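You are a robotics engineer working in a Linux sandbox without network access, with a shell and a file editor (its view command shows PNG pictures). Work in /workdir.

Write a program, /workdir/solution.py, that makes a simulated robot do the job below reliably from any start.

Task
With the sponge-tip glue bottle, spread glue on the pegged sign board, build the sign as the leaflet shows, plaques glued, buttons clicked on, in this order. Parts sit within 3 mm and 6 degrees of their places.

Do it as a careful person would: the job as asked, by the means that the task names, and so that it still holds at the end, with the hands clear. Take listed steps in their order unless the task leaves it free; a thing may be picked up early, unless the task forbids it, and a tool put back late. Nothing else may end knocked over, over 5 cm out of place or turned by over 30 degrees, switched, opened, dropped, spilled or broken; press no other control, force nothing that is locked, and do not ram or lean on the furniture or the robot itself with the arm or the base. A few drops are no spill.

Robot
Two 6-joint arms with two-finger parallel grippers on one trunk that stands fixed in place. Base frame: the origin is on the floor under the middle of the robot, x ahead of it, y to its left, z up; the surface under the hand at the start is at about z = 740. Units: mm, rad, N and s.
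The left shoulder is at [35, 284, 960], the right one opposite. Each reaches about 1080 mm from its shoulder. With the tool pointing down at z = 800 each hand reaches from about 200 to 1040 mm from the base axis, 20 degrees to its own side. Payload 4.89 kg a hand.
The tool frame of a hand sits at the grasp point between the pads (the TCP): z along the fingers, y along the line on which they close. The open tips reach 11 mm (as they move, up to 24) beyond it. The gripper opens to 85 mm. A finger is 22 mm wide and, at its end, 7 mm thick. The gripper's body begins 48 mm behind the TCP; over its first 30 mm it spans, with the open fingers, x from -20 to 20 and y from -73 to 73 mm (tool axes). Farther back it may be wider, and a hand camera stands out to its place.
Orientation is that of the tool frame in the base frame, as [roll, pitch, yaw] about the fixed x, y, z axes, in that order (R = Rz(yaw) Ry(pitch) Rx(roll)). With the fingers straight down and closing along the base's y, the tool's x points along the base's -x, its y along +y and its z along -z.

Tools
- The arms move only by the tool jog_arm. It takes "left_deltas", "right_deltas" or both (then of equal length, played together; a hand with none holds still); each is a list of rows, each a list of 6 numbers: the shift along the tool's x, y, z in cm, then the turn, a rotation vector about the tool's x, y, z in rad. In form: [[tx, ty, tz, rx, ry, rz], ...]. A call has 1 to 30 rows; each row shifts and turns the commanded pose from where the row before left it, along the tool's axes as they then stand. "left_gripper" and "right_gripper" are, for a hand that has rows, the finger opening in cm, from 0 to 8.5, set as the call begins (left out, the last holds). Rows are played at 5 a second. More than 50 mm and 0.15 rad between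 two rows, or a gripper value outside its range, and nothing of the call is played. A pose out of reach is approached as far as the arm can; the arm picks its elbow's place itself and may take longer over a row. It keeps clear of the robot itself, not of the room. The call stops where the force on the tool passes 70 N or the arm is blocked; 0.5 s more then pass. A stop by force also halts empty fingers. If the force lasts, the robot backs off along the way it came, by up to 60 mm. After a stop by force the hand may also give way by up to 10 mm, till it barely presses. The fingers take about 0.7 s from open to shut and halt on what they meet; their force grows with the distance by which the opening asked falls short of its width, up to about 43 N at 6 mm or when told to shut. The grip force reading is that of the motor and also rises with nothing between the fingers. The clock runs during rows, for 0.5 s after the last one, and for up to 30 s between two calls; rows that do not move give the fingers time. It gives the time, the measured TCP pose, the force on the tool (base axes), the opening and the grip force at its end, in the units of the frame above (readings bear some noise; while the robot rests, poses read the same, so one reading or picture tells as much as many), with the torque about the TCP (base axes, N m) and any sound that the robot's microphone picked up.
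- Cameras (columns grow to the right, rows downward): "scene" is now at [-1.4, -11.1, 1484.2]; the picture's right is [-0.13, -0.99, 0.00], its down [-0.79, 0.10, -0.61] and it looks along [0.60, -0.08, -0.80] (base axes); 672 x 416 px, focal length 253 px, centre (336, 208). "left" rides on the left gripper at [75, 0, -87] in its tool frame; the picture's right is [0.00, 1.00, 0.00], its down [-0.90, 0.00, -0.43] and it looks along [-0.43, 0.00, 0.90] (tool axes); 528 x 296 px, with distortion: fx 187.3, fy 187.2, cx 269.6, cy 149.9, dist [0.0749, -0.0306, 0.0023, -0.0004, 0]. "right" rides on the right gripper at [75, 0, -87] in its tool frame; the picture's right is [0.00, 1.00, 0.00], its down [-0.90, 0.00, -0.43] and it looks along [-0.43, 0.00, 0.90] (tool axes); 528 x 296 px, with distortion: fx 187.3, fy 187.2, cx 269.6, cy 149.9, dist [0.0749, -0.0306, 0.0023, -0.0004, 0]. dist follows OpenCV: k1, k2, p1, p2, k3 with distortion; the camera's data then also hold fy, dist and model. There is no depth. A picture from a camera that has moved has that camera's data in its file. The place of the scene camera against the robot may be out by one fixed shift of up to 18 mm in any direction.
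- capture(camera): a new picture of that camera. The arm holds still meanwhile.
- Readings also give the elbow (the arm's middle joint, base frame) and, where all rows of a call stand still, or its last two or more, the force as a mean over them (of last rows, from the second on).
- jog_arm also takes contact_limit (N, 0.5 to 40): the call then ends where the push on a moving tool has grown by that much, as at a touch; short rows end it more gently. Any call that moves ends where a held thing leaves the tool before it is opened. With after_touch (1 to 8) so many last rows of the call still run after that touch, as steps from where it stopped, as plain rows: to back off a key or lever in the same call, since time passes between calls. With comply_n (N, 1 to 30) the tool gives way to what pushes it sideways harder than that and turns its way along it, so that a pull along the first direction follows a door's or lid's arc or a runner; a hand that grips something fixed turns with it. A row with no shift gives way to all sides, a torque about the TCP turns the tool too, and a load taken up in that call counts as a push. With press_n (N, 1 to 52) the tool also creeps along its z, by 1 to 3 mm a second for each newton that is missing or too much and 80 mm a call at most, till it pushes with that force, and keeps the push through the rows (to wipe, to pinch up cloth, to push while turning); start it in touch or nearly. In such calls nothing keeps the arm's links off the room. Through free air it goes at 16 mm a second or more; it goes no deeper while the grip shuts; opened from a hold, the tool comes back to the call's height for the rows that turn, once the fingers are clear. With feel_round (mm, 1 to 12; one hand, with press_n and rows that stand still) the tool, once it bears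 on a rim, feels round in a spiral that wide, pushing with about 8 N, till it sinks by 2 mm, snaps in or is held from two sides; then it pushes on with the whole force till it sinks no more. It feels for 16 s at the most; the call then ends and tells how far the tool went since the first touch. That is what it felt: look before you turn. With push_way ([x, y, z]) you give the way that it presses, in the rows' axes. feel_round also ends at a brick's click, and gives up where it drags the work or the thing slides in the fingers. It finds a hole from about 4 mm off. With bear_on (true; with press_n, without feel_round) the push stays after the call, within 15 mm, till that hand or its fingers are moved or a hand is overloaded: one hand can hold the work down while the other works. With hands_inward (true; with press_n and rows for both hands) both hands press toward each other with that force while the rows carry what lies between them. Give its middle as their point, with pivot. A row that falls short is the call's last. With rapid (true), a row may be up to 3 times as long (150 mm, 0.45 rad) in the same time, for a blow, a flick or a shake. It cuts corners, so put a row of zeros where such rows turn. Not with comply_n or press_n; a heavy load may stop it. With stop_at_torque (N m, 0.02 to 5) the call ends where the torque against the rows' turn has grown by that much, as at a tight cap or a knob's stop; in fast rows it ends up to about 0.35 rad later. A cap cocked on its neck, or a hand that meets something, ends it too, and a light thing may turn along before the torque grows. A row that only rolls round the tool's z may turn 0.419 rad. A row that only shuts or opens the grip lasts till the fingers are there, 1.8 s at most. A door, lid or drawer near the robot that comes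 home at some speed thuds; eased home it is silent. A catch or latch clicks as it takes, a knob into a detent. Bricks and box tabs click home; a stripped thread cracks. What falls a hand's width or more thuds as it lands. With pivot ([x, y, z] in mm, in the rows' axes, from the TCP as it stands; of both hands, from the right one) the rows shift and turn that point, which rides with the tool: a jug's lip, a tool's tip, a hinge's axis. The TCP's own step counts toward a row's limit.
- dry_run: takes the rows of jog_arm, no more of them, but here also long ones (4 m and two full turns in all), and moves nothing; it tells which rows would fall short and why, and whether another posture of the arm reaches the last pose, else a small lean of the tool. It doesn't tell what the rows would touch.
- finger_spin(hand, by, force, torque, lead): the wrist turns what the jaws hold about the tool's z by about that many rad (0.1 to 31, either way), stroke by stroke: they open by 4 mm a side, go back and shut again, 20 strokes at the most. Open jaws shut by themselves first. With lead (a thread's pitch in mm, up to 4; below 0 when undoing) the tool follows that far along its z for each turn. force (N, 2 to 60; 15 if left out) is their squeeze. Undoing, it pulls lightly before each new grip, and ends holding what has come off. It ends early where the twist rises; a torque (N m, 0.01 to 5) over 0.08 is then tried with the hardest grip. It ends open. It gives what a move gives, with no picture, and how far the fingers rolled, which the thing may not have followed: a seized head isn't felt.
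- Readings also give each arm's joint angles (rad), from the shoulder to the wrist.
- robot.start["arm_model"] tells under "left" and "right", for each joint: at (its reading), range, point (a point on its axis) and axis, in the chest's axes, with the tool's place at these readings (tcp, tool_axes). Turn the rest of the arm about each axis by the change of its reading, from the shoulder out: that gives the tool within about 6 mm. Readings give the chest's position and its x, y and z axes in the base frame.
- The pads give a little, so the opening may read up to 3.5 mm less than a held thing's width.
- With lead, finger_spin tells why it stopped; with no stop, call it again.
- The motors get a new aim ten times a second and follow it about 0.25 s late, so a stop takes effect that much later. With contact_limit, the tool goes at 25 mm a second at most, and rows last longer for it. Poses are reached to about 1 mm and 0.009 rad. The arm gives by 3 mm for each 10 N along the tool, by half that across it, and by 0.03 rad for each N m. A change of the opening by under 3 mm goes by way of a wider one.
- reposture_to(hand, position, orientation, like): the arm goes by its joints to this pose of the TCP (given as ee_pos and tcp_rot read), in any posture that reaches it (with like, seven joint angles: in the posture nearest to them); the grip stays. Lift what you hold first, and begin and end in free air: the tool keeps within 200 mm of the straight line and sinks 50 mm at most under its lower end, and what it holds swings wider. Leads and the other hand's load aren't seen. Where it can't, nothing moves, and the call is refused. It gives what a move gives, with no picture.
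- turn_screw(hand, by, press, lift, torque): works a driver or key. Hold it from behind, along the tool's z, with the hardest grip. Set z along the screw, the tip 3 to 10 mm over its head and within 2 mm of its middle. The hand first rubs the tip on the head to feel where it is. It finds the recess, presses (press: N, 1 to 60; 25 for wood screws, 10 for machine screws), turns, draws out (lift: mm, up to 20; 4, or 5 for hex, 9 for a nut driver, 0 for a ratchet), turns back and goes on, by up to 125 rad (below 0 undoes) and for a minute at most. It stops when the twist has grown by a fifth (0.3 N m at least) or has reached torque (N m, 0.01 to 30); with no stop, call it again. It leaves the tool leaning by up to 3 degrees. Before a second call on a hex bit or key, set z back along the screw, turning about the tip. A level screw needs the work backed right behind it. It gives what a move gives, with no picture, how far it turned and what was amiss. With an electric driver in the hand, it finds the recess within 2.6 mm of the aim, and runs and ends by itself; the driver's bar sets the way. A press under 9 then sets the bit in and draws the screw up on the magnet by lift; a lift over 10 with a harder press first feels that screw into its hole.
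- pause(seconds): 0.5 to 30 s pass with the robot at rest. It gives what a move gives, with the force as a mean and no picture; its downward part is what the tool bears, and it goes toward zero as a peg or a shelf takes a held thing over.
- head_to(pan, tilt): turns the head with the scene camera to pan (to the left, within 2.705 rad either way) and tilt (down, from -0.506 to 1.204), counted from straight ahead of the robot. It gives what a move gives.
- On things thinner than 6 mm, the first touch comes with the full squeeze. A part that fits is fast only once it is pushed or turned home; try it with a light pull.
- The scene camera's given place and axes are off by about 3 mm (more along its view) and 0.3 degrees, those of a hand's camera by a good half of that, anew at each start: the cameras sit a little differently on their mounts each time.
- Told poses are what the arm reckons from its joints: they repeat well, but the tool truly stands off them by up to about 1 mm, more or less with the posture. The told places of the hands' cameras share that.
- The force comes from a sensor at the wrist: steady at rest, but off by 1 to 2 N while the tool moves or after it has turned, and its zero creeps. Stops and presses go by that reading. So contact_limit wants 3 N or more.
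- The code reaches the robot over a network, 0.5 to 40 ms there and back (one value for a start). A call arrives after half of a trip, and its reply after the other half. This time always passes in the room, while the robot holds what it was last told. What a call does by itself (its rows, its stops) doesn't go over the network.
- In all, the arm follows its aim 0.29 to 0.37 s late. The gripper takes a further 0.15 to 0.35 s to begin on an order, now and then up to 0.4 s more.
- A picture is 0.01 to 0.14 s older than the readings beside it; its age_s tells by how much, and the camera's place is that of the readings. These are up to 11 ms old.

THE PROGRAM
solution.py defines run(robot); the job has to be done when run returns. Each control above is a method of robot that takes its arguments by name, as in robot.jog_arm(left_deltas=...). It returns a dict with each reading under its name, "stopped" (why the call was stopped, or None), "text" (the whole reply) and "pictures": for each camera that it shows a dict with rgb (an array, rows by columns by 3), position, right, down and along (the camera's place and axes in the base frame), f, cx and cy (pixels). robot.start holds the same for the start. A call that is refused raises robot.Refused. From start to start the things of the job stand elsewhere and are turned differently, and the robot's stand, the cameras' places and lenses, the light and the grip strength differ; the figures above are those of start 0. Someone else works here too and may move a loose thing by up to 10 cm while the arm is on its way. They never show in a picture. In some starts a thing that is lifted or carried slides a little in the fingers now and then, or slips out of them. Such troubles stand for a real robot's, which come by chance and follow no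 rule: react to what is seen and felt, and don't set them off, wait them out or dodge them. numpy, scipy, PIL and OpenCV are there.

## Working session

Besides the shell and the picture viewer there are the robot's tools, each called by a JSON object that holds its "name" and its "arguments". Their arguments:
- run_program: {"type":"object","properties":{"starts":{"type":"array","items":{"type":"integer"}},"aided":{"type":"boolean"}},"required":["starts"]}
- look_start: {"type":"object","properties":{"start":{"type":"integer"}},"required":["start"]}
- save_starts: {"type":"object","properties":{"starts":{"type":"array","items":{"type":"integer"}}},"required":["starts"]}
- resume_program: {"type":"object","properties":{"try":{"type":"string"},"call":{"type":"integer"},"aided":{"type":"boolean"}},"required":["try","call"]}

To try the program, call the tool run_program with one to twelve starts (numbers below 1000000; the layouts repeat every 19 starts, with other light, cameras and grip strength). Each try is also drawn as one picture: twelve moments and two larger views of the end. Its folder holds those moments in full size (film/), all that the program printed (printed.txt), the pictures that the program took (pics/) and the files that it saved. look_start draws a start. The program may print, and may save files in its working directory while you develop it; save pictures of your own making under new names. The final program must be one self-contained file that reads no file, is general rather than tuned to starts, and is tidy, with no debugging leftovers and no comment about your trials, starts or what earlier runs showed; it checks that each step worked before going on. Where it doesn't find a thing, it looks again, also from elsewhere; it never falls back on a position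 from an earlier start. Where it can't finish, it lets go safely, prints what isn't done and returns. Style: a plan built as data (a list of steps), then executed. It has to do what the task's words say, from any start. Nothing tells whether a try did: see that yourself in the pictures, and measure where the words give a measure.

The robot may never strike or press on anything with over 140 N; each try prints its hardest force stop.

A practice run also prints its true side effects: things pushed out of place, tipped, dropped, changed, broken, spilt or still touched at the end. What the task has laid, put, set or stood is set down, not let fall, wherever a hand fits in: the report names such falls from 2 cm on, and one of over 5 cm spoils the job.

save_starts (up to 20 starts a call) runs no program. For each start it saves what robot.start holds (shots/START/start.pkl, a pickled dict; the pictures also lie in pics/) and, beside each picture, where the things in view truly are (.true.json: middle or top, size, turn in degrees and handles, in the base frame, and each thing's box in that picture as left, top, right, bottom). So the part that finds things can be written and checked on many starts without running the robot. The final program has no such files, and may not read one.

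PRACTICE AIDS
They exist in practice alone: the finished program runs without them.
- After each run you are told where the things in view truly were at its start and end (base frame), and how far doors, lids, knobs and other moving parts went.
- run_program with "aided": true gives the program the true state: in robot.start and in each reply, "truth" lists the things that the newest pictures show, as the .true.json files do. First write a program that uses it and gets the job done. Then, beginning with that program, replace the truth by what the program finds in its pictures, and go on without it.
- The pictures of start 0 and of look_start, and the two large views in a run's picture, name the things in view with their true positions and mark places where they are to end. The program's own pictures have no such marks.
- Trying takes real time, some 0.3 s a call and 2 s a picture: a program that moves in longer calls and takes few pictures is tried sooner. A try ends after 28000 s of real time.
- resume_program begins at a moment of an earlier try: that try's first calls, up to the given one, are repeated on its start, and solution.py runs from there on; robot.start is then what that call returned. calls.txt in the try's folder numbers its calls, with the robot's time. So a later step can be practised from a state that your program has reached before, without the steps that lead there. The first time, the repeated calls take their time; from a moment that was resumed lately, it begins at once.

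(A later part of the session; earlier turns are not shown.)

```bash
cd /workdir && cat src/00_head.py src/10_shapes.py src/20_gripper.py
```

```text
"""Glues and builds the HO HO HO sign.

Every thing is found by fitting its known shape to the pictures of the hand cameras. The job is a
list of steps (make_plan) that Job executes one by one, checking each by sight and touch.
Lengths are in mm, angles in rad; a pose is a 4 x 4 matrix.
"""
import itertools
from dataclasses import dataclass, replace
from functools import lru_cache

import cv2
import numpy as np
from numpy.linalg import inv, norm
from scipy.spatial import cKDTree
from scipy.spatial.transform import Rotation

PI = np.pi
UP = np.array([0.0, 0.0, 1.0])
TABLE_Z = 740.0
MAT_THICKNESS = 6.0
HALF_TABLE = 600.0      # from the board to the table's ends


# ---------------------------------------------------------------------------------------------
# Poses
# ---------------------------------------------------------------------------------------------

def shift(x=0.0, y=0.0, z=0.0):
    pose = np.eye(4)
    pose[:3, 3] = x, y, z
    return pose


def turn(x=0.0, y=0.0, z=0.0):
    pose = np.eye(4)
    pose[:3, :3] = cv2.Rodrigues(np.array([x, y, z], float))[0]
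    return pose


def motion(six):
    """The pose for a shift and a rotation vector."""
    return shift(*six[:3]) @ turn(*six[3:6])


def rotvec(pose):
    return Rotation.from_matrix(pose[:3, :3]).as_rotvec()


def apply(pose, points):
    return np.asarray(points, float) @ pose[:3, :3].T + pose[:3, 3]


def place_of(pose):
    return pose[:3, 3].copy()


def moved_to(pose, place):
    return shift(*(np.asarray(place) - pose[:3, 3])) @ pose


def at_height(pose, z):
    return shift(z=z - pose[2, 3]) @ pose


def nudged(pose, six):
    """The pose shifted along, and turned on the spot about, the outer frame's axes."""
    return moved_to(turn(*six[3:6]) @ pose, pose[:3, 3] + six[:3])


def offset(start, end):
    """The nudge that leads from one pose to another."""
    return np.r_[end[:3, 3] - start[:3, 3], rotvec(end @ inv(start))]


def yaw_of(pose):
    return np.arctan2(pose[1, 0], pose[0, 0])


def tilt_of(pose):
    return np.arccos(np.clip(pose[2, 2], -1, 1))


def is_right_side_up(pose):
    return tilt_of(pose) < 0.75


def levelled(pose):
    """A round thing's pose, spun so that its y axis is level if it has tipped over."""
    if np.sin(tilt_of(pose)) < 0.3:
        return pose
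    return shift(*place_of(pose)) @ turn(z=np.arctan2(pose[1, 2], pose[0, 2])) @ turn(y=tilt_of(pose))


def gap(a, b):
    """Level distance between two poses."""
    return norm(a[:2, 3] - b[:2, 3])


def unit(vectors):
    vectors = np.asarray(vectors, float)
    return vectors / (norm(vectors, axis=-1, keepdims=True) + 1e-9)


def wrap(angle, period=2 * PI):
    return (angle + period / 2) % period - period / 2


# ---------------------------------------------------------------------------------------------
# Shapes
# ---------------------------------------------------------------------------------------------

# A sample of an edge: its place, its direction, the normals of the two faces that meet there, the
# way out of the coloured side, the height of the wall it borders and the length it stands for.
# A sharp edge shows even where both faces do; a tinted one borders the colour that the shape is
# sought by; a painted one lies flat on a face.
EDGE = np.dtype([("at", float, 3), ("along", float, 3), ("face1", float, 3), ("face2", float, 3),
                 ("out", float, 3), ("wall", float), ("length", float),
                 ("sharp", bool), ("tinted", bool), ("painted", bool)])


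def edge_samples(at, along, face1, face2, length, out=None, wall=0.0, sharp=True, tinted=True,
                 painted=False):
    edges = np.zeros(len(at), EDGE)
    out = unit(np.add(face1, face2)) if out is None else out
    values = at, along, face1, face2, out, wall, length, sharp, tinted, painted
    for name, value in zip(EDGE.names, values):
        edges[name] = value
    return edges


class Shape:
    """Edge samples for fitting, and solids (pose, lower corner, upper corner, test) for hiding."""

    def __init__(self, edges, solids=()):
        self.edges, self.solids = edges, list(solids)

    def __add__(self, other):
        return Shape(np.concatenate([self.edges, other.edges]), self.solids + other.solids)

    def placed(self, pose):
        edges = self.edges.copy()
        edges["at"] = apply(pose, edges["at"])
        for name in ("along", "face1", "face2", "out"):
            edges[name] = edges[name] @ pose[:3, :3].T
        return Shape(edges, [(pose @ own, *rest) for own, *rest in self.solids])

    def untinted(self):
        edges = self.edges.copy()
        edges["tinted"] = False
        return Shape(edges, self.solids)

    def hides(self, points, eye, steps=np.geomspace(1.5, 60, 14)):
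        """Which of the points the shape hides from the eye."""
        probes = points[:, None] + steps[:, None] * unit(eye - points)[:, None]
        probes, inside = probes.reshape(-1, 3), np.zeros(len(points) * len(steps), bool)
        for pose, low, high, test in self.solids:
            local = (probes - pose[:3, 3]) @ pose[:3, :3]
            near = np.flatnonzero((local[:, 0] > low[0]) & (local[:, 0] < high[0]))
            near = near[((local[near] > low) & (local[near] < high)).all(1)]
            inside[near] |= test(local[near])
        return inside.reshape(len(points), len(steps)).any(1)

    def seen_from(self, eye):
        """The samples that show from the eye, and which of them bound the sought colour."""
        edges = self.edges
        sight = eye - edges["at"]
        front1, front2 = ((edges[face] * sight).sum(1) > 0 for face in ("face1", "face2"))
        outline = front1 != front2
        shown = np.flatnonzero(outline | (front1 & edges["sharp"]))
        shown = shown[~self.hides(edges["at"][shown] + 0.3 * edges["out"][shown], eye)]
        return edges[shown], (edges["tinted"] & (outline | edges["painted"]))[shown]


def join(shapes):
    first, *rest = shapes
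    return sum(rest, first)


def spaced(start, end, spacing):
    """Evenly spaced points inside a segment, and their spacing."""
    start, end = np.asarray(start, float), np.asarray(end, float)
    count = max(1, round(norm(end - start) / spacing))
    return start + np.outer((np.arange(count) + 0.5) / count, end - start), norm(end - start) / count


def rounded_box(width, depth, radius=0.0, centre=(0, 0), corner_points=7):
    """A counter-clockwise outline."""
    points = []
    for quarter, (sx, sy) in enumerate(((1, 1), (-1, 1), (-1, -1), (1, -1))):
        for angle in (quarter + np.linspace(0, 1, corner_points if radius else 1)) * PI / 2:
            points.append((sx * (width / 2 - radius) + radius * np.cos(angle),
                           sy * (depth / 2 - radius) + radius * np.sin(angle)))
    points = np.array(points) + centre
    return points[norm(points - np.roll(points, 1, 0), axis=1) > 1e-6]


def prism(outline, height, cutouts=(), spacing=2.0):
    """An outline with cut-outs, extruded along z about its middle."""
    edges = []
    for loop in [np.asarray(outline, float)] + [np.asarray(c, float)[::-1] for c in cutouts]:
        for start, end in zip(loop, np.roll(loop, -1, 0)):
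            along = unit([*(end - start), 0])
            for side in (1, -1):
                at, length = spaced([*start, side * height / 2], [*end, side * height / 2], spacing)
                edges.append(edge_samples(at, along, side * UP, np.cross(along, UP), length,
                                          wall=height))
    high = np.r_[np.abs(outline).max(0), height / 2]
    mask = np.zeros((4 * high[1::-1] * 2 + 2).astype(int), np.uint8)
    cv2.fillPoly(mask, [np.int32((np.asarray(loop) + high[:2]) * 4 * 16)
                        for loop in (outline, *cutouts)], 1, shift=4)
    mask = cv2.erode(mask, np.ones((3, 3)), borderValue=0) > 0

    def test(points):
        return mask[tuple(np.rint((points + high)[:, 1::-1] * 4).astype(int).T)]
    return Shape(np.concatenate(edges), [(np.eye(4), -high, high, test)])


def lathe(profile, sharp=(), bands=None, facets=24, spacing=2.0):
    """A profile of (radius, z) points, running upwards on the outside, turned about z.

    sharp lists the points that form a visible rim. Where only some stretches of z have the sought
    colour, bands lists them.
    """
    profile = np.array(profile, float)
    angles = np.arange(facets) * 2 * PI / facets

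    def around(radial, axial, lead=0.0):
        return np.c_[radial * np.cos(angles + lead), radial * np.sin(angles + lead),
                     np.full(facets, axial)]

    def tinted(z):
        return bands is None or any(low <= z <= high for low, high in bands)

    slopes = unit(np.diff(profile, axis=0))
    normals = slopes[:, ::-1] * (1, -1)
    edges = []
    for start, end, slope, normal in zip(profile, profile[1:], slopes, normals):
        points, length = spaced(start, end, spacing)
        for point in points if normal[0] > 0.05 else ():
            edges.append(edge_samples(
                around(*point), around(*slope), around(*normal, -PI / facets),
                around(*normal, PI / facets), length, sharp=False, tinted=tinted(point[1])))
    for i, (radius, z) in list(enumerate(profile))[1:-1]:
        border = int(tinted(z - 0.1)) - int(tinted(z + 0.1))
        edges.append(edge_samples(
            around(radius, z), around(1, 0, PI / 2), around(*normals[i - 1]), around(*normals[i]),
            2 * PI * radius / facets, border * UP if border else None,
            sharp=i in sharp or border != 0, tinted=tinted(z), painted=border != 0))
    high, low = profile.max(0), profile[:, 1].min()
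    mask = np.zeros((int((high[1] - low) * 4) + 2, int(high[0] * 6) + 2), np.uint8)
    cv2.fillPoly(mask, [np.int32((profile - (0, low)) * 4 * 16)], 1, shift=4)
    mask = cv2.erode(mask, np.ones((3, 3))) > 0

    def test(points):
        return mask[np.rint((points[:, 2] - low) * 4).astype(int),
                    np.rint(norm(points[:, :2], axis=1) * 4).astype(int)]
    corners = np.array([-high[0], -high[0], low]), np.array([high[0], high[0], high[1]])
    return Shape(np.concatenate(edges), [(np.eye(4), *corners, test)])


# ---------------------------------------------------------------------------------------------
# The gripper's shape, in the tool frame
# ---------------------------------------------------------------------------------------------

WIDE_OPEN = 85.0
FINGERS_DOWN = turn(y=PI)
CAMERA_IN_TOOL = np.array([75.0, 0.0, -87.0])
CORNERS = np.array(list(itertools.product((-1, 1), repeat=3)))


def tip_reach(opening):
    """How far the fingertips stand beyond the TCP; they swing on links 57.5 mm long."""
    return np.sqrt(57.5 ** 2 - (opening / 2 - 5.7) ** 2) - 33.2


def pinch(width, pitch=0.0):
    """The tool pose, leaning by a pitch, that has the lowest part of the pads at the origin."""
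    return (turn(y=pitch) @ shift(-14 * pitch, 0, (11 - 14 * abs(pitch)) * np.tan(abs(pitch)) + tip_reach(width))
            @ FINGERS_DOWN)


@lru_cache
def gripper_boxes(opening):
    """Pose and half sizes of boxes round the gripper: the pads first, wrist and camera last."""
    y, tip = opening / 2, tip_reach(opening)
    bars = [((y + 3.75, tip - 38), (y + 3.75, tip), 11, 3.75),
            ((y + 10.5, tip - 38), (y + 10.5, tip - 6.5), 9, 3.75),
            ((y + 7.5, tip - 52), (y + 7.5, tip - 38), 14, 7),
            ((y + 7.5, tip - 43), (y + 33, tip - 55), 14, 6),
            ((13, -77), (y + 6, tip - 46), 19.5, 7),
            ((y / 5 + 55, -88), (y + 28, tip - 48), 14, 7.5)]
    boxes = []
    for start, end, half_width, half_thickness in bars:
        middle, (dy, dz) = np.add(start, end) / 2, np.subtract(end, start)
        for side in (1, -1):
            boxes.append((shift(0, side * middle[0], middle[1]) @ turn(-np.arctan2(side * dy, dz)),
                          (half_width, half_thickness, np.hypot(dy, dz) / 2)))
    return boxes + [(shift(z=-70), (20, 20, 22)), (shift(z=-90), (30, 40, 20)),
                    (shift(-5, 0, -140), (50, 45, 60)), (shift(68, 0, -103), (28, 26, 22))]


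def clearance(tool, opening, points):
    """The least distance between the gripper and any of the points that its tips go past."""
    local = apply(inv(tool), points)
    local = local[(norm(local - (0, 0, -70), axis=1) < 170) & (local[:, 2] < tip_reach(opening) + 0.3)]
    least = 60.0
    for pose, half in gripper_boxes(opening) if len(local) else ():
        beyond = np.abs((local - pose[:3, 3]) @ pose[:3, :3]) - half
        least = min(least, (norm(np.maximum(beyond, 0), axis=1) + np.minimum(beyond.max(1), 0)).min())
    return least


def blocks_sight(tool, points):
    """Whether any of the points stands between the hand's camera and its fingertips."""
    x, y, z = apply(inv(tool), points).T
    return ((np.abs(y) < 10) & (np.abs(x - 45) < 30) & (z < 30 - 1.8 * x)).any()


@lru_cache
def gripper_cloud(opening):
    return np.vstack([apply(pose, list(itertools.product(
        *(np.linspace(-size, size, int(size / 8) + 2) for size in half))))
        for pose, half in gripper_boxes(opening)])
```

```bash
cd /workdir && cat src/60_arm.py
```

```text
# ---------------------------------------------------------------------------------------------
# The arms
# ---------------------------------------------------------------------------------------------

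class Setback(Exception):
    """A step didn't go as meant; it may be tried again after a new look round."""


STILL = [0.0] * 6


def wiggle(tool, pivot, radius, swing=0.0, sink=0.0):
    """Tool poses that take a point twice round a circle while swinging to and fro about it."""
    angles = np.arange(16) * PI / 8
    return [shift(radius * np.cos(2 * angle), radius * np.sin(2 * angle), -sink * angle / (2 * PI))
            @ shift(*pivot) @ turn(z=swing * np.sin(angle)) @ shift(*-pivot) @ tool
            for angle in angles] + [shift(z=-sink) @ tool]


class Arm:
    HAND_LENGTH, WRIST_LINK, SIDE_OFFSET, JOINT_RADIUS = 242.0, 100.0, 134.0, 56.0
    DECK_EDGE = (70, 0, -180)   # the front edge of the deck that the arms stand on, from a shoulder

    def __init__(self, robot, hand):
        self.robot, self.hand = robot, hand
        self.side = 1 if hand == "left" else -1
        self.base = np.add(robot.start["chest position"], robot.start["arm_model"][hand]["point"][0])
        self.parking = shift(*(self.base + (420, -55 * self.side, 330))) @ FINGERS_DOWN
        self.wall = abs(self.base[1]) + 130     # the y beyond which a wall may stand
        self.mount = np.eye(4)      # how the camera truly sits, against its told place
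        self.bias = np.zeros(3)     # what is added to the places that the arm tells
        self.held = None            # a Thing, posed in the tool frame
        self.taken_from = None      # the pose in which that lay
        self.clicked = False
        self.read(robot.start)

    def read(self, reply):
        self.pose = shift(*(self.bias + reply[f"{self.hand}_ee_pos"]))
        self.pose[:3, :3] = Rotation.from_euler("xyz", reply[f"{self.hand}_tcp_rot"]).as_matrix()
        self.opening, self.time = reply[f"{self.hand}_width"], reply["t"]
        self.clicked = self.clicked or any(word in str(reply.get("heard")) for word in ("snap", "click"))
        return reply

    def correct(self, by):
        self.bias, self.base, self.pose = self.bias + by, self.base + by, shift(*by) @ self.pose

    def look(self):
        picture = self.robot.capture(camera=self.hand)["pictures"][self.hand]
        picture = dict(picture, position=self.bias + picture["position"])
        return View(picture, self.mount, self.pose, self.opening)

    def links(self, pose):
        """The middles of the three wrist joints, from the hand back, and the elbow's axis."""
        wrist = place_of(pose) - self.HAND_LENGTH * pose[:3, 2]
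        x, y = (wrist - self.base)[:2]
        aside = self.side * self.SIDE_OFFSET
        heading = np.arctan2(y, x) + np.arcsin(aside / max(np.hypot(x, y), 135))
        axis = np.array([-np.sin(heading), np.cos(heading), 0])
        bend = wrist - self.WRIST_LINK * unit(np.cross(pose[:3, 2], axis))
        return np.array([wrist, bend, bend + aside * axis]), axis

    def roll(self, pose):
        """The angle of the last joint."""
        axis = self.links(pose)[1]
        return np.arctan2(axis @ pose[:3, 0], axis @ pose[:3, 1])

    def ease(self, pose, opening=WIDE_OPEN):
        """How far, in about mm, a pose is within reach and keeps off trunk, other arm and wall."""
        wrist, _, forearm = self.links(pose)[0]
        stretch = norm(forearm - self.base)
        across = np.clip((-self.side * wrist[1] - 100) / 2, 0, 60)
        off_deck = np.maximum(apply(pose, gripper_cloud(opening)) - self.base - self.DECK_EDGE, 0)
        return min(800 - stretch, stretch - 170, norm((wrist - self.base)[:2]) - 283,
                   300 * (2.95 - abs(self.roll(pose))), apply(pose, CAMERA_IN_TOOL)[0] - 120,
                   norm(off_deck[:, ::2], axis=1).min() - 35, wrist[0] - 195 - across,
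                   self.wall - self.JOINT_RADIUS - forearm[1])

    def line(self, start, end, step=45.0, turn_step=0.14):
        """Poses after start up to end. The wrist rolls the way that its range allows."""
        roll = self.roll(end) - self.roll(start)
        change = offset(start, end @ turn(z=-roll))
        angle = norm(change[3:] + roll * start[:3, 2])
        count = int(max(norm(change[:3]) / step, 1.05 * angle / turn_step)) + 1
        return [nudged(start, share * change) @ turn(z=share * roll)
                for share in np.arange(1, count + 1) / count]

    def play(self, rows, opening=None, **options):
        """Plays rows; any stop but an awaited touch is a setback."""
        if opening is not None:
            options[f"{self.hand}_gripper"] = float(np.clip(opening, 0, WIDE_OPEN)) / 10
        for first in range(0, len(rows), 30):
            options[f"{self.hand}_deltas"] = rows[first:first + 30]
            reply = self.read(self.robot.jog_arm(**options))
            stop = reply["stopped"] or ""
            if "as was asked" in stop or ("held" in stop and not self.held):
                break
            if stop or "out of reach" in reply["text"]:
                raise Setback(stop or "a pose is out of reach")
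        return reply

    def follow(self, poses, **options):
        steps = [inv(a) @ b for a, b in zip([self.pose] + poses, poses)]
        return self.play([[*map(float, place_of(step) / 10), *map(float, rotvec(step))]
                          for step in steps], **options)

    def go(self, goal, step=45.0, **options):
        return self.follow(self.line(self.pose, goal, step), **options)

    def rise(self, by):
        """After a press the arm's aim lies below the tool, so a first move may fall short."""
        goal = shift(z=by) @ self.pose
        for _ in range(3):
            if goal[2, 3] > self.pose[2, 3] + 6:
                self.follow(self.line(self.pose, goal, 20) + [goal])

    def touch_down(self, by, force, step=2.5):
        """Sinks by up to that much; tells whether the tool met something."""
        return bool(self.go(shift(z=-by) @ self.pose, step, contact_limit=force)["stopped"])

    def press(self, force, poses, **options):
        """Goes through the poses while pushing straight down."""
        way = [float(value) for value in -self.pose[2, :3]]
        return self.follow(poses, press_n=force, push_way=way, **options)

    def grip(self, opening):
        self.play([STILL], opening)

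    def settle(self, goal, points, tolerance=0.25):
        """Brings the tool to a pose so that the points (tool frame) are within the tolerance.

        The joints stick in small moves, so it comes in from a way off and then corrects.
        """
        run_up = nudged(goal, (1.5, 1.5, 4, 0, 0, 0.02))
        for attempt in range(9):
            approach = self.line(self.pose, run_up) + [run_up] + self.line(run_up, goal, 1.5)
            self.follow([goal, goal] if attempt % 5 else approach)
            misses = norm((apply(self.pose, points) - apply(goal, points))[:, :2], axis=1)
            if misses.max() < tolerance + 0.04 * attempt:
                break
```

```bash
cd /workdir && cat src/80_hands.py
```

```text
# ---------------------------------------------------------------------------------------------
# Picking things up and setting them down
# ---------------------------------------------------------------------------------------------

@dataclass
class Grasp:
    merit: float
    arm: Arm
    thing: Thing
    hold: np.ndarray    # the tool's pose in the thing's frame
    width: float


class Handling(Workplace):

    def __init__(self, robot):
        super().__init__(robot)
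        self.last_grasp = None      # (arm, tool pose)
        self.failed_grasps = []

    def around(self, pose, without=None):
        """The obstacles near a pose, the mats included."""
        points = np.vstack([self.obstacles(without), self.mats])
        return points[norm(points[:, :2] - pose[:2, 3], axis=1) < 220]

    def merit(self, arm, tool, width, points):
        """How good a pose is for closing or opening the fingers: by room round them and by reach."""
        ease = min(arm.ease(tool, width + 14), arm.ease(shift(z=60) @ tool))
        lowest = apply(tool, gripper_cloud(width))[:, 2].min()
        if ease < 3 or lowest < TABLE_Z - 1 or arm.links(tool)[0][:, 2].min() < TABLE_Z + 105:
            return -np.inf
        room = min(clearance(tool, width, points) - 1, clearance(tool, width + 6, points))
        if room < -3:
            return -np.inf
        failures = sum(hand is arm and norm(offset(pose, tool) / (12, 12, 12, 0.4, 0.4, 0.4)) < 1
                       for hand, pose in self.failed_grasps if gap(pose, tool) < 12)
        return (min(room, 2.5) + min(room, 10) / 10 + min(ease, 60) / 40 - 1.5 * failures
                - abs(arm.roll(tool)) / 10 - norm(place_of(tool) - arm.base) / 1000
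                - 2 * abs(tool[2, 1]) - 0.5 * abs(tool[2, 0]) - 1.2 * blocks_sight(tool, points))

    def best_turn(self, arm, kind, pose, hold, width, points):
        """The best of the holds that are alike for a kind of thing at a pose, with its merit."""
        return max(((self.merit(arm, pose @ spin @ hold, width, points), spin)
                    for spin in kind.turns()), key=lambda option: option[0])

    def best_grasp(self, things, arms, holds):
        """The best grasp, if any; holds(arm, thing) lists (hold, width, merit for what follows)."""
        grasps = []
        for arm, thing in itertools.product(arms, things):
            points = self.around(thing.pose, thing)
            for hold, width, later in holds(arm, thing):
                if later > -np.inf:
                    merit, spin = self.best_turn(arm, thing.kind, thing.pose, hold, width, points)
                    grasps.append(Grasp(merit + later, arm, thing, spin @ hold, width))
        return max((grasp for grasp in grasps if grasp.merit > -np.inf),
                   key=lambda grasp: grasp.merit, default=None)

    def all_of(self, kind):
        things = [thing for thing in self.loose if thing.kind is kind]
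        if not things:
            raise Setback(f"no {kind.name} is in sight")
        return things

    def laid_flat(self, kind, pose):
        """The nearest pose in which a thing stands on the table, a mat or the board."""
        on_mat = (norm(self.mats[:, :2] - pose[:2, 3], axis=1) < 3).any()
        levels = self.board[2, 3] - np.array([0, BOARD_HEIGHT - on_mat * MAT_THICKNESS])
        z = min(levels + kind.half[2], key=lambda level: abs(level - pose[2, 3]))
        return shift(*pose[:2, 3], z) @ turn(z=yaw_of(pose))

    def refit(self, thing, views):
        """Updates a thing's pose from close views; tells whether the last clear one shows it there."""
        if not views:
            return False
        kind, behind = thing.kind, self.tall_things(thing) + [(self.sign, self.board)]
        found = identify(views, kind, thing.pose, behind, lean=0.1)
        flat = self.laid_flat(kind, found.pose)
        if tilt_of(found.pose) < max(0.07, 1.8 / kind.half.max()) and abs(flat[2, 3] - found.pose[2, 3]) < 4:
            flat = identify(views, kind, flat, behind, lean=1e-4, lift=0.02, alone=True)
            found = flat if flat.belief > found.belief - 0.1 else found
        clear = next((view for view in views[::-1] if confirm(view, kind, found.pose, behind).seen > 0.35), None)
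        if clear is None or not shows(clear, kind, found.pose, behind):
            return False
        thing.pose = found.pose
        return True

    def find_again(self, arm, thing):
        """Seeks a thing round the place from which it has gone."""
        x, y = thing.pose[:2, 3]
        views = self.look_from(arm, [camera_over(x + dx, y + dy, TABLE_Z + 270)
                                     for dx, dy in ((-30, 40), (80, -40))])
        chart = Chart(views, (x - 250, y - 250), (x + 250, y + 250))
        found = discover(chart, thing.kind, 1, self.things(thing), GROUNDS) if views else []
        if not found or found[0].score < 0.4:
            raise Setback(f"the {thing.kind.name} has gone")
        thing.pose = found[0].pose

    def inspect(self, arm, thing, tool):
        """Looks at a thing from both sides above a tool pose; returns the views that have it in sight."""
        along = apply(inv(tool), thing.cloud())[:, 0]
        camera = along.mean() + (105 if thing.kind is BOTTLE else max(20, np.ptp(along) / 2 - 25))
        views = self.look_from(arm, [shift(z=95) @ tool @ shift(camera - CAMERA_IN_TOOL[0], aside)
                                     for aside in (55, -55)])
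        return [view for view in views if showing([view], thing.kind, thing.pose, least=0.45)]

    def take(self, things, holds):
        """Picks up one of the things in a hold that suits what follows; returns the arm.

        If none lies so that it can be, one is first carried or slid to a better place.
        """
        def any_holds(arm, thing):
            return [(hold, width, max(later, -5)) for hold, width, later in holds(arm, thing)]

        for _ in range(6):
            grasp = self.best_grasp(things, self.arms, holds)
            makeshift = None if grasp else self.best_grasp(things, self.arms, any_holds)
            if grasp and self.pick_up(grasp, holds):
                return grasp.arm
            if makeshift and self.pick_up(makeshift, any_holds):
                things = [self.put_aside(makeshift.arm, holds)]
            if not grasp and not makeshift:
                self.slide_out(things)
        raise Setback(f"the {things[0].kind.name} can't be picked up")

    def pick_up(self, grasp, holds):
        """Goes for a grasp, looking on the way; tells whether the thing was there to be taken."""
        arm, thing = grasp.arm, grasp.thing
        self.last_grasp = arm, thing.pose @ grasp.hold
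        views = self.inspect(arm, thing, thing.pose @ grasp.hold)
        if views and not self.refit(thing, views):
            self.find_again(arm, thing)
            return False
        grasp = self.best_grasp([thing], [arm], holds)
        if grasp is None:
            return False
        tool, points = thing.pose @ grasp.hold, self.around(thing.pose, thing)
        opening = grasp.width + np.clip(clearance(tool, grasp.width, points), 5, 14)
        self.last_grasp = arm, tool
        self.hover(arm, thing, tool, opening)
        if not self.refit(thing, views + [arm.look()]):
            self.find_again(arm, thing)
            return False
        aim = min((thing.pose @ spin @ grasp.hold for spin in thing.kind.turns()),
                  key=lambda pose: norm(offset(tool, pose)[3:]))
        if gap(aim, tool) > 6 or norm(offset(tool, aim)[3:]) > 0.3:
            return False
        self.close_on(arm, thing, aim, grasp.width)
        return True

    def hover(self, arm, thing, tool, opening):
        """Goes to just above a thing, straight over a tool pose."""
        self.travel(arm, self.raised(arm, tool, opening), opening)
        spare = arm.pose[2, 3] - tip_reach(0) - thing.cloud()[:, 2].max() - 18
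        if spare > 10 and arm.touch_down(spare, 6, step=5):
            raise Setback(f"the hand met something above the {thing.kind.name}")

    def close_on(self, arm, thing, tool, width):
        arm.settle(at_height(tool, arm.pose[2, 3] - 4), [(0, 0, 20)], 0.7)
        if arm.touch_down(arm.pose[2, 3] - tool[2, 3], 6, step=4):
            tips = apply(arm.pose, tip_reach(width) * UP)
            if arm.pose[2, 3] > tool[2, 3] + 2.5 and tips[2] > thing.pose[2, 3] - 1:
                raise Setback(f"the fingers met something beside the {thing.kind.name}")
        arm.grip(0)
        if not width - 4.5 < arm.opening < width + 2.5:
            arm.grip(width + 12)
            raise Setback(f"the fingers missed the {thing.kind.name}")
        # The pads have centred the thing between them, and left it as it lay otherwise.
        held = inv(tool) @ thing.pose
        held[[0, 2], 3] = place_of(inv(arm.pose) @ thing.pose)[[0, 2]]
        arm.held, arm.taken_from = Thing(thing.kind, held), thing.pose
        self.loose.remove(thing)
        arm.rise(10)

    def look_at_load(self, arm):
        """Finds how the load sits in the fingers. Returns the view, with the load masked."""
        view, kind, pose = arm.look(), arm.held.kind, arm.pose @ arm.held.pose
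        spread = (1.5, 1.5, 0.25, 0.003, 0.003, 0.05 if kind.folds else 0.003)
        found = fit([view], kind.shape, pose, spread, (3, 2, 1.5, 1.2))
        slid = identify([view], kind, pose, lean=0.15, alone=True)
        found = slid if slid.score > found.score + 0.08 else found
        if found.score < 0.35:
            raise Setback(f"the {kind.name} has shifted in the fingers")
        arm.held.pose = inv(arm.pose) @ found.pose
        view.cover(apply(found.pose, kind.cloud))
        return view

    def room_and_ground(self, points):
        """Maps of the distance to the nearest of the points, and of the height of table and mats."""
        free = np.uint8(relief(points, 0) == 0)
        ground = cv2.morphologyEx(relief(self.mats), cv2.MORPH_CLOSE, np.ones((3, 3)))
        return 4 * cv2.distanceTransform(free, cv2.DIST_L2, 5), ground

    def free_places(self, kind, lies, near, room_wanted=40):
        """Poses in which a thing would rest in one of the ways; level, roomy and near ones first."""
        room, ground = self.room_and_ground(self.obstacles())
        edges = cv2.morphologyEx(ground, cv2.MORPH_GRADIENT, np.ones((5, 5)))
        steps = np.array(list(itertools.product(range(-600, 601, 15), repeat=2)))
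        spots = near[:2, 3] + steps
        spots = spots[(np.abs(spots - self.middle - (30, 0)) < (180, 480)).all(1) | ~steps.any(1)]
        places = []
        for lie in lies:
            cloud = apply(lie, kind.cloud)
            points = spots[:, None] + cloud[::3, :2]
            overhang = np.maximum(self.middle[0] - 190 - points[..., 0].min(1), 0)
            least_room = room[cells(points)].min(1)
            costs = (norm(spots - near[:2, 3], axis=1) + 50 * edges[cells(points)].max(1)
                     + 10 * overhang - 15 * np.minimum(least_room, room_wanted))
            heights = ground[cells(points)].max(1) - cloud[:, 2].min()
            places += [(costs[i], shift(*spots[i], heights[i]) @ lie) for i in np.flatnonzero(least_room > 6)]
        return [pose for _, pose in sorted(places, key=lambda place: place[0])]

    def slide_out(self, things):
        """Slides a thing that no hand can pinch toward open space, with the shut fingers."""
        options = [(*option, thing) for thing in things for option in self.slides(thing)]
        merit, arm, tool, end, on_top, thing = max(options, key=lambda option: option[0])
        if merit == -np.inf or (thing.kind is BOTTLE and is_right_side_up(thing.pose)):
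            raise Setback(f"no hand can get at the {thing.kind.name}")
        before, views = thing.pose, self.inspect(arm, thing, tool)
        self.hover(arm, thing, tool, 30)
        if self.refit(thing, views + [arm.look()]):
            if gap(before, thing.pose) > 3 or tilt_of(inv(before) @ thing.pose) > 0.4:
                return
            self.failed_grasps.append((arm, tool))
            arm.grip(0)
            if on_top and arm.touch_down(arm.pose[2, 3] - tool[2, 3] + 8, 4, step=3):
                arm.press(4.5, [arm.pose] * 2 + arm.line(arm.pose, at_height(end, arm.pose[2, 3]), 3))
            if not on_top and not arm.touch_down(arm.pose[2, 3] - tool[2, 3], 4, step=3):
                arm.follow(self.over_mats(arm.line(tool, end, 3)), contact_limit=3.5)
            thing.pose = shift(*offset(tool, arm.pose)[:2]) @ thing.pose
            arm.rise(35)
        self.find_again(arm, thing)

    def over_mats(self, tools):
        """The poses, each lifted as far as it takes for the shut fingers to clear the mats."""
        ground = cv2.dilate(relief(self.mats), np.ones((3, 3))) + 2
        clouds = (apply(tool, gripper_cloud(0)) for tool in tools)
        return [shift(z=max(0, (ground[cells(cloud)] - cloud[:, 2]).max())) @ tool
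                for tool, cloud in zip(tools, clouds)]

    def slides(self, thing):
        """Ways to push a thing from behind, or else to draw it by its top."""
        cloud, points = thing.cloud(), self.around(thing.pose, thing)
        stances = [turn(z=yaw) @ turn(y=pitch) @ shift(-11 * np.sign(pitch), 0, tip_reach(0)) @ FINGERS_DOWN
                   for yaw in np.arange(8) * PI / 4 for pitch in (0, 0.35, -0.35, 0.7)]
        for (worth, heading, length), on_top in itertools.product(self.ways_out(thing), (False, True)):
            course = shift(*thing.pose[:2, 3]) @ turn(z=heading)
            local = apply(inv(course), cloud)
            local = local[np.abs(local[:, 1]) < 12]
            rear = local[local[:, 0] < local[:, 0].min() + 6]
            start = (shift(z=np.percentile(cloud[:, 2], 85)) if on_top
                     else shift(rear[:, 0].min() - 14, 0, max(rear[:, 2].min(), TABLE_Z) + 2))
            move = shift(*(length + 5 * (not on_top)) * course[:3, 0])
            tools = self.over_mats([course @ start @ stance for stance in stances])
            for arm, tool in itertools.product(self.arms, tools):
                if on_top or apply(tool, gripper_cloud(0))[:, 2].min() < rear[:, 2].max() - 3:
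                    merit = min(self.merit(arm, tool, 0, points if on_top else np.vstack([points, cloud])),
                                self.merit(arm, shift(z=MAT_THICKNESS) @ move @ tool, 0, points))
                    yield merit + worth / 10 - 2.5 * on_top, arm, tool, move @ tool, on_top

    def ways_out(self, thing):
        """The best headings and lengths for taking a thing to more room and easier reach."""
        cloud, points = thing.cloud(), self.obstacles(thing)
        base = np.percentile(cloud[:, 2], 10)
        room, ground = self.room_and_ground(points[points[:, 2] > base + 3])
        level = max(base + 4, ground[cells(cloud)].max() if tilt_of(thing.pose) < 0.75 else 0)

        def worth(step):
            over = shift(*place_of(thing.pose) + step + 20 * UP) @ FINGERS_DOWN
            path = cloud + np.linspace(0.3, 1, 8)[:, None, None] * step
            rooms = room[cells(path)].min(1)
            return (min(rooms[-1], 25) / 2 + min(max(arm.ease(over) for arm in self.arms), 30)
                    - 3 * (rooms < 2).sum() - 60 * (ground[cells(path)].max() > level) - norm(step) / 50)

        ways = sorted(((worth(length * turn(z=heading)[:3, 0]), heading, length)
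                       for heading in np.arange(24) * PI / 12 for length in (15, 35, 65)), reverse=True)
        return [way for way in ways[:10] if way[0] >= min(ways[2][0], (ways[0][0] + worth(0 * UP)) / 2)]

    def set_down(self, arm, tool, leeway=6.0):
        """Lowers the load at a tool pose till it rests, lets go and returns it."""
        self.travel(arm, shift(z=leeway + 6) @ tool)
        arm.touch_down(2 * leeway + 8, 3.5, step=2)
        return self.let_go(arm, 5)

    def let_go(self, arm, wider):
        self.loose.append(Thing(arm.held.kind, arm.pose @ arm.held.pose))
        arm.held = None
        arm.grip(arm.opening + wider)
        arm.rise(35)
        return self.loose[-1]

    def put_aside(self, arm, holds=None):
        """Sets the load down at a free place, upright if it can, and where the holds can get at it."""
        kind, pose, hold = arm.held.kind, arm.taken_from, inv(arm.held.pose)
        for least, lie in itertools.product((1.5, -5), (turn(z=yaw_of(pose)), moved_to(pose, np.zeros(3)))):
            lies = [turn(z=yaw) @ lie for yaw in np.arange(8) * PI / 4]
            for place in self.free_places(kind, lies, self.easy_place(pose) if holds else pose)[:700:7]:
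                merit, spin = self.best_turn(arm, kind, place, hold, arm.opening, self.around(place))
                if merit > least and (not holds or self.best_grasp([Thing(kind, place)], self.arms, holds)):
                    return self.set_down(arm, place @ spin @ hold)
        raise Setback(f"there is no room for the {kind.name}")

    def easy_place(self, pose):
        """A place in easy reach of the hands, on that pose's side of the board."""
        x, y = self.middle
        return shift(max(x, 450), y + 230 * np.sign(pose[1, 3] - y))

    def tool_for(self, arm, pose):
        """The best tool pose that has the load at a pose, or at one just like it."""
        hold = inv(arm.held.pose)
        merit, spin = self.best_turn(arm, arm.held.kind, pose, hold, arm.opening, self.around(pose))
        if merit == -np.inf:
            raise Setback(f"the hand can't take the {arm.held.kind.name} there as it holds it")
        return pose @ spin @ hold
```

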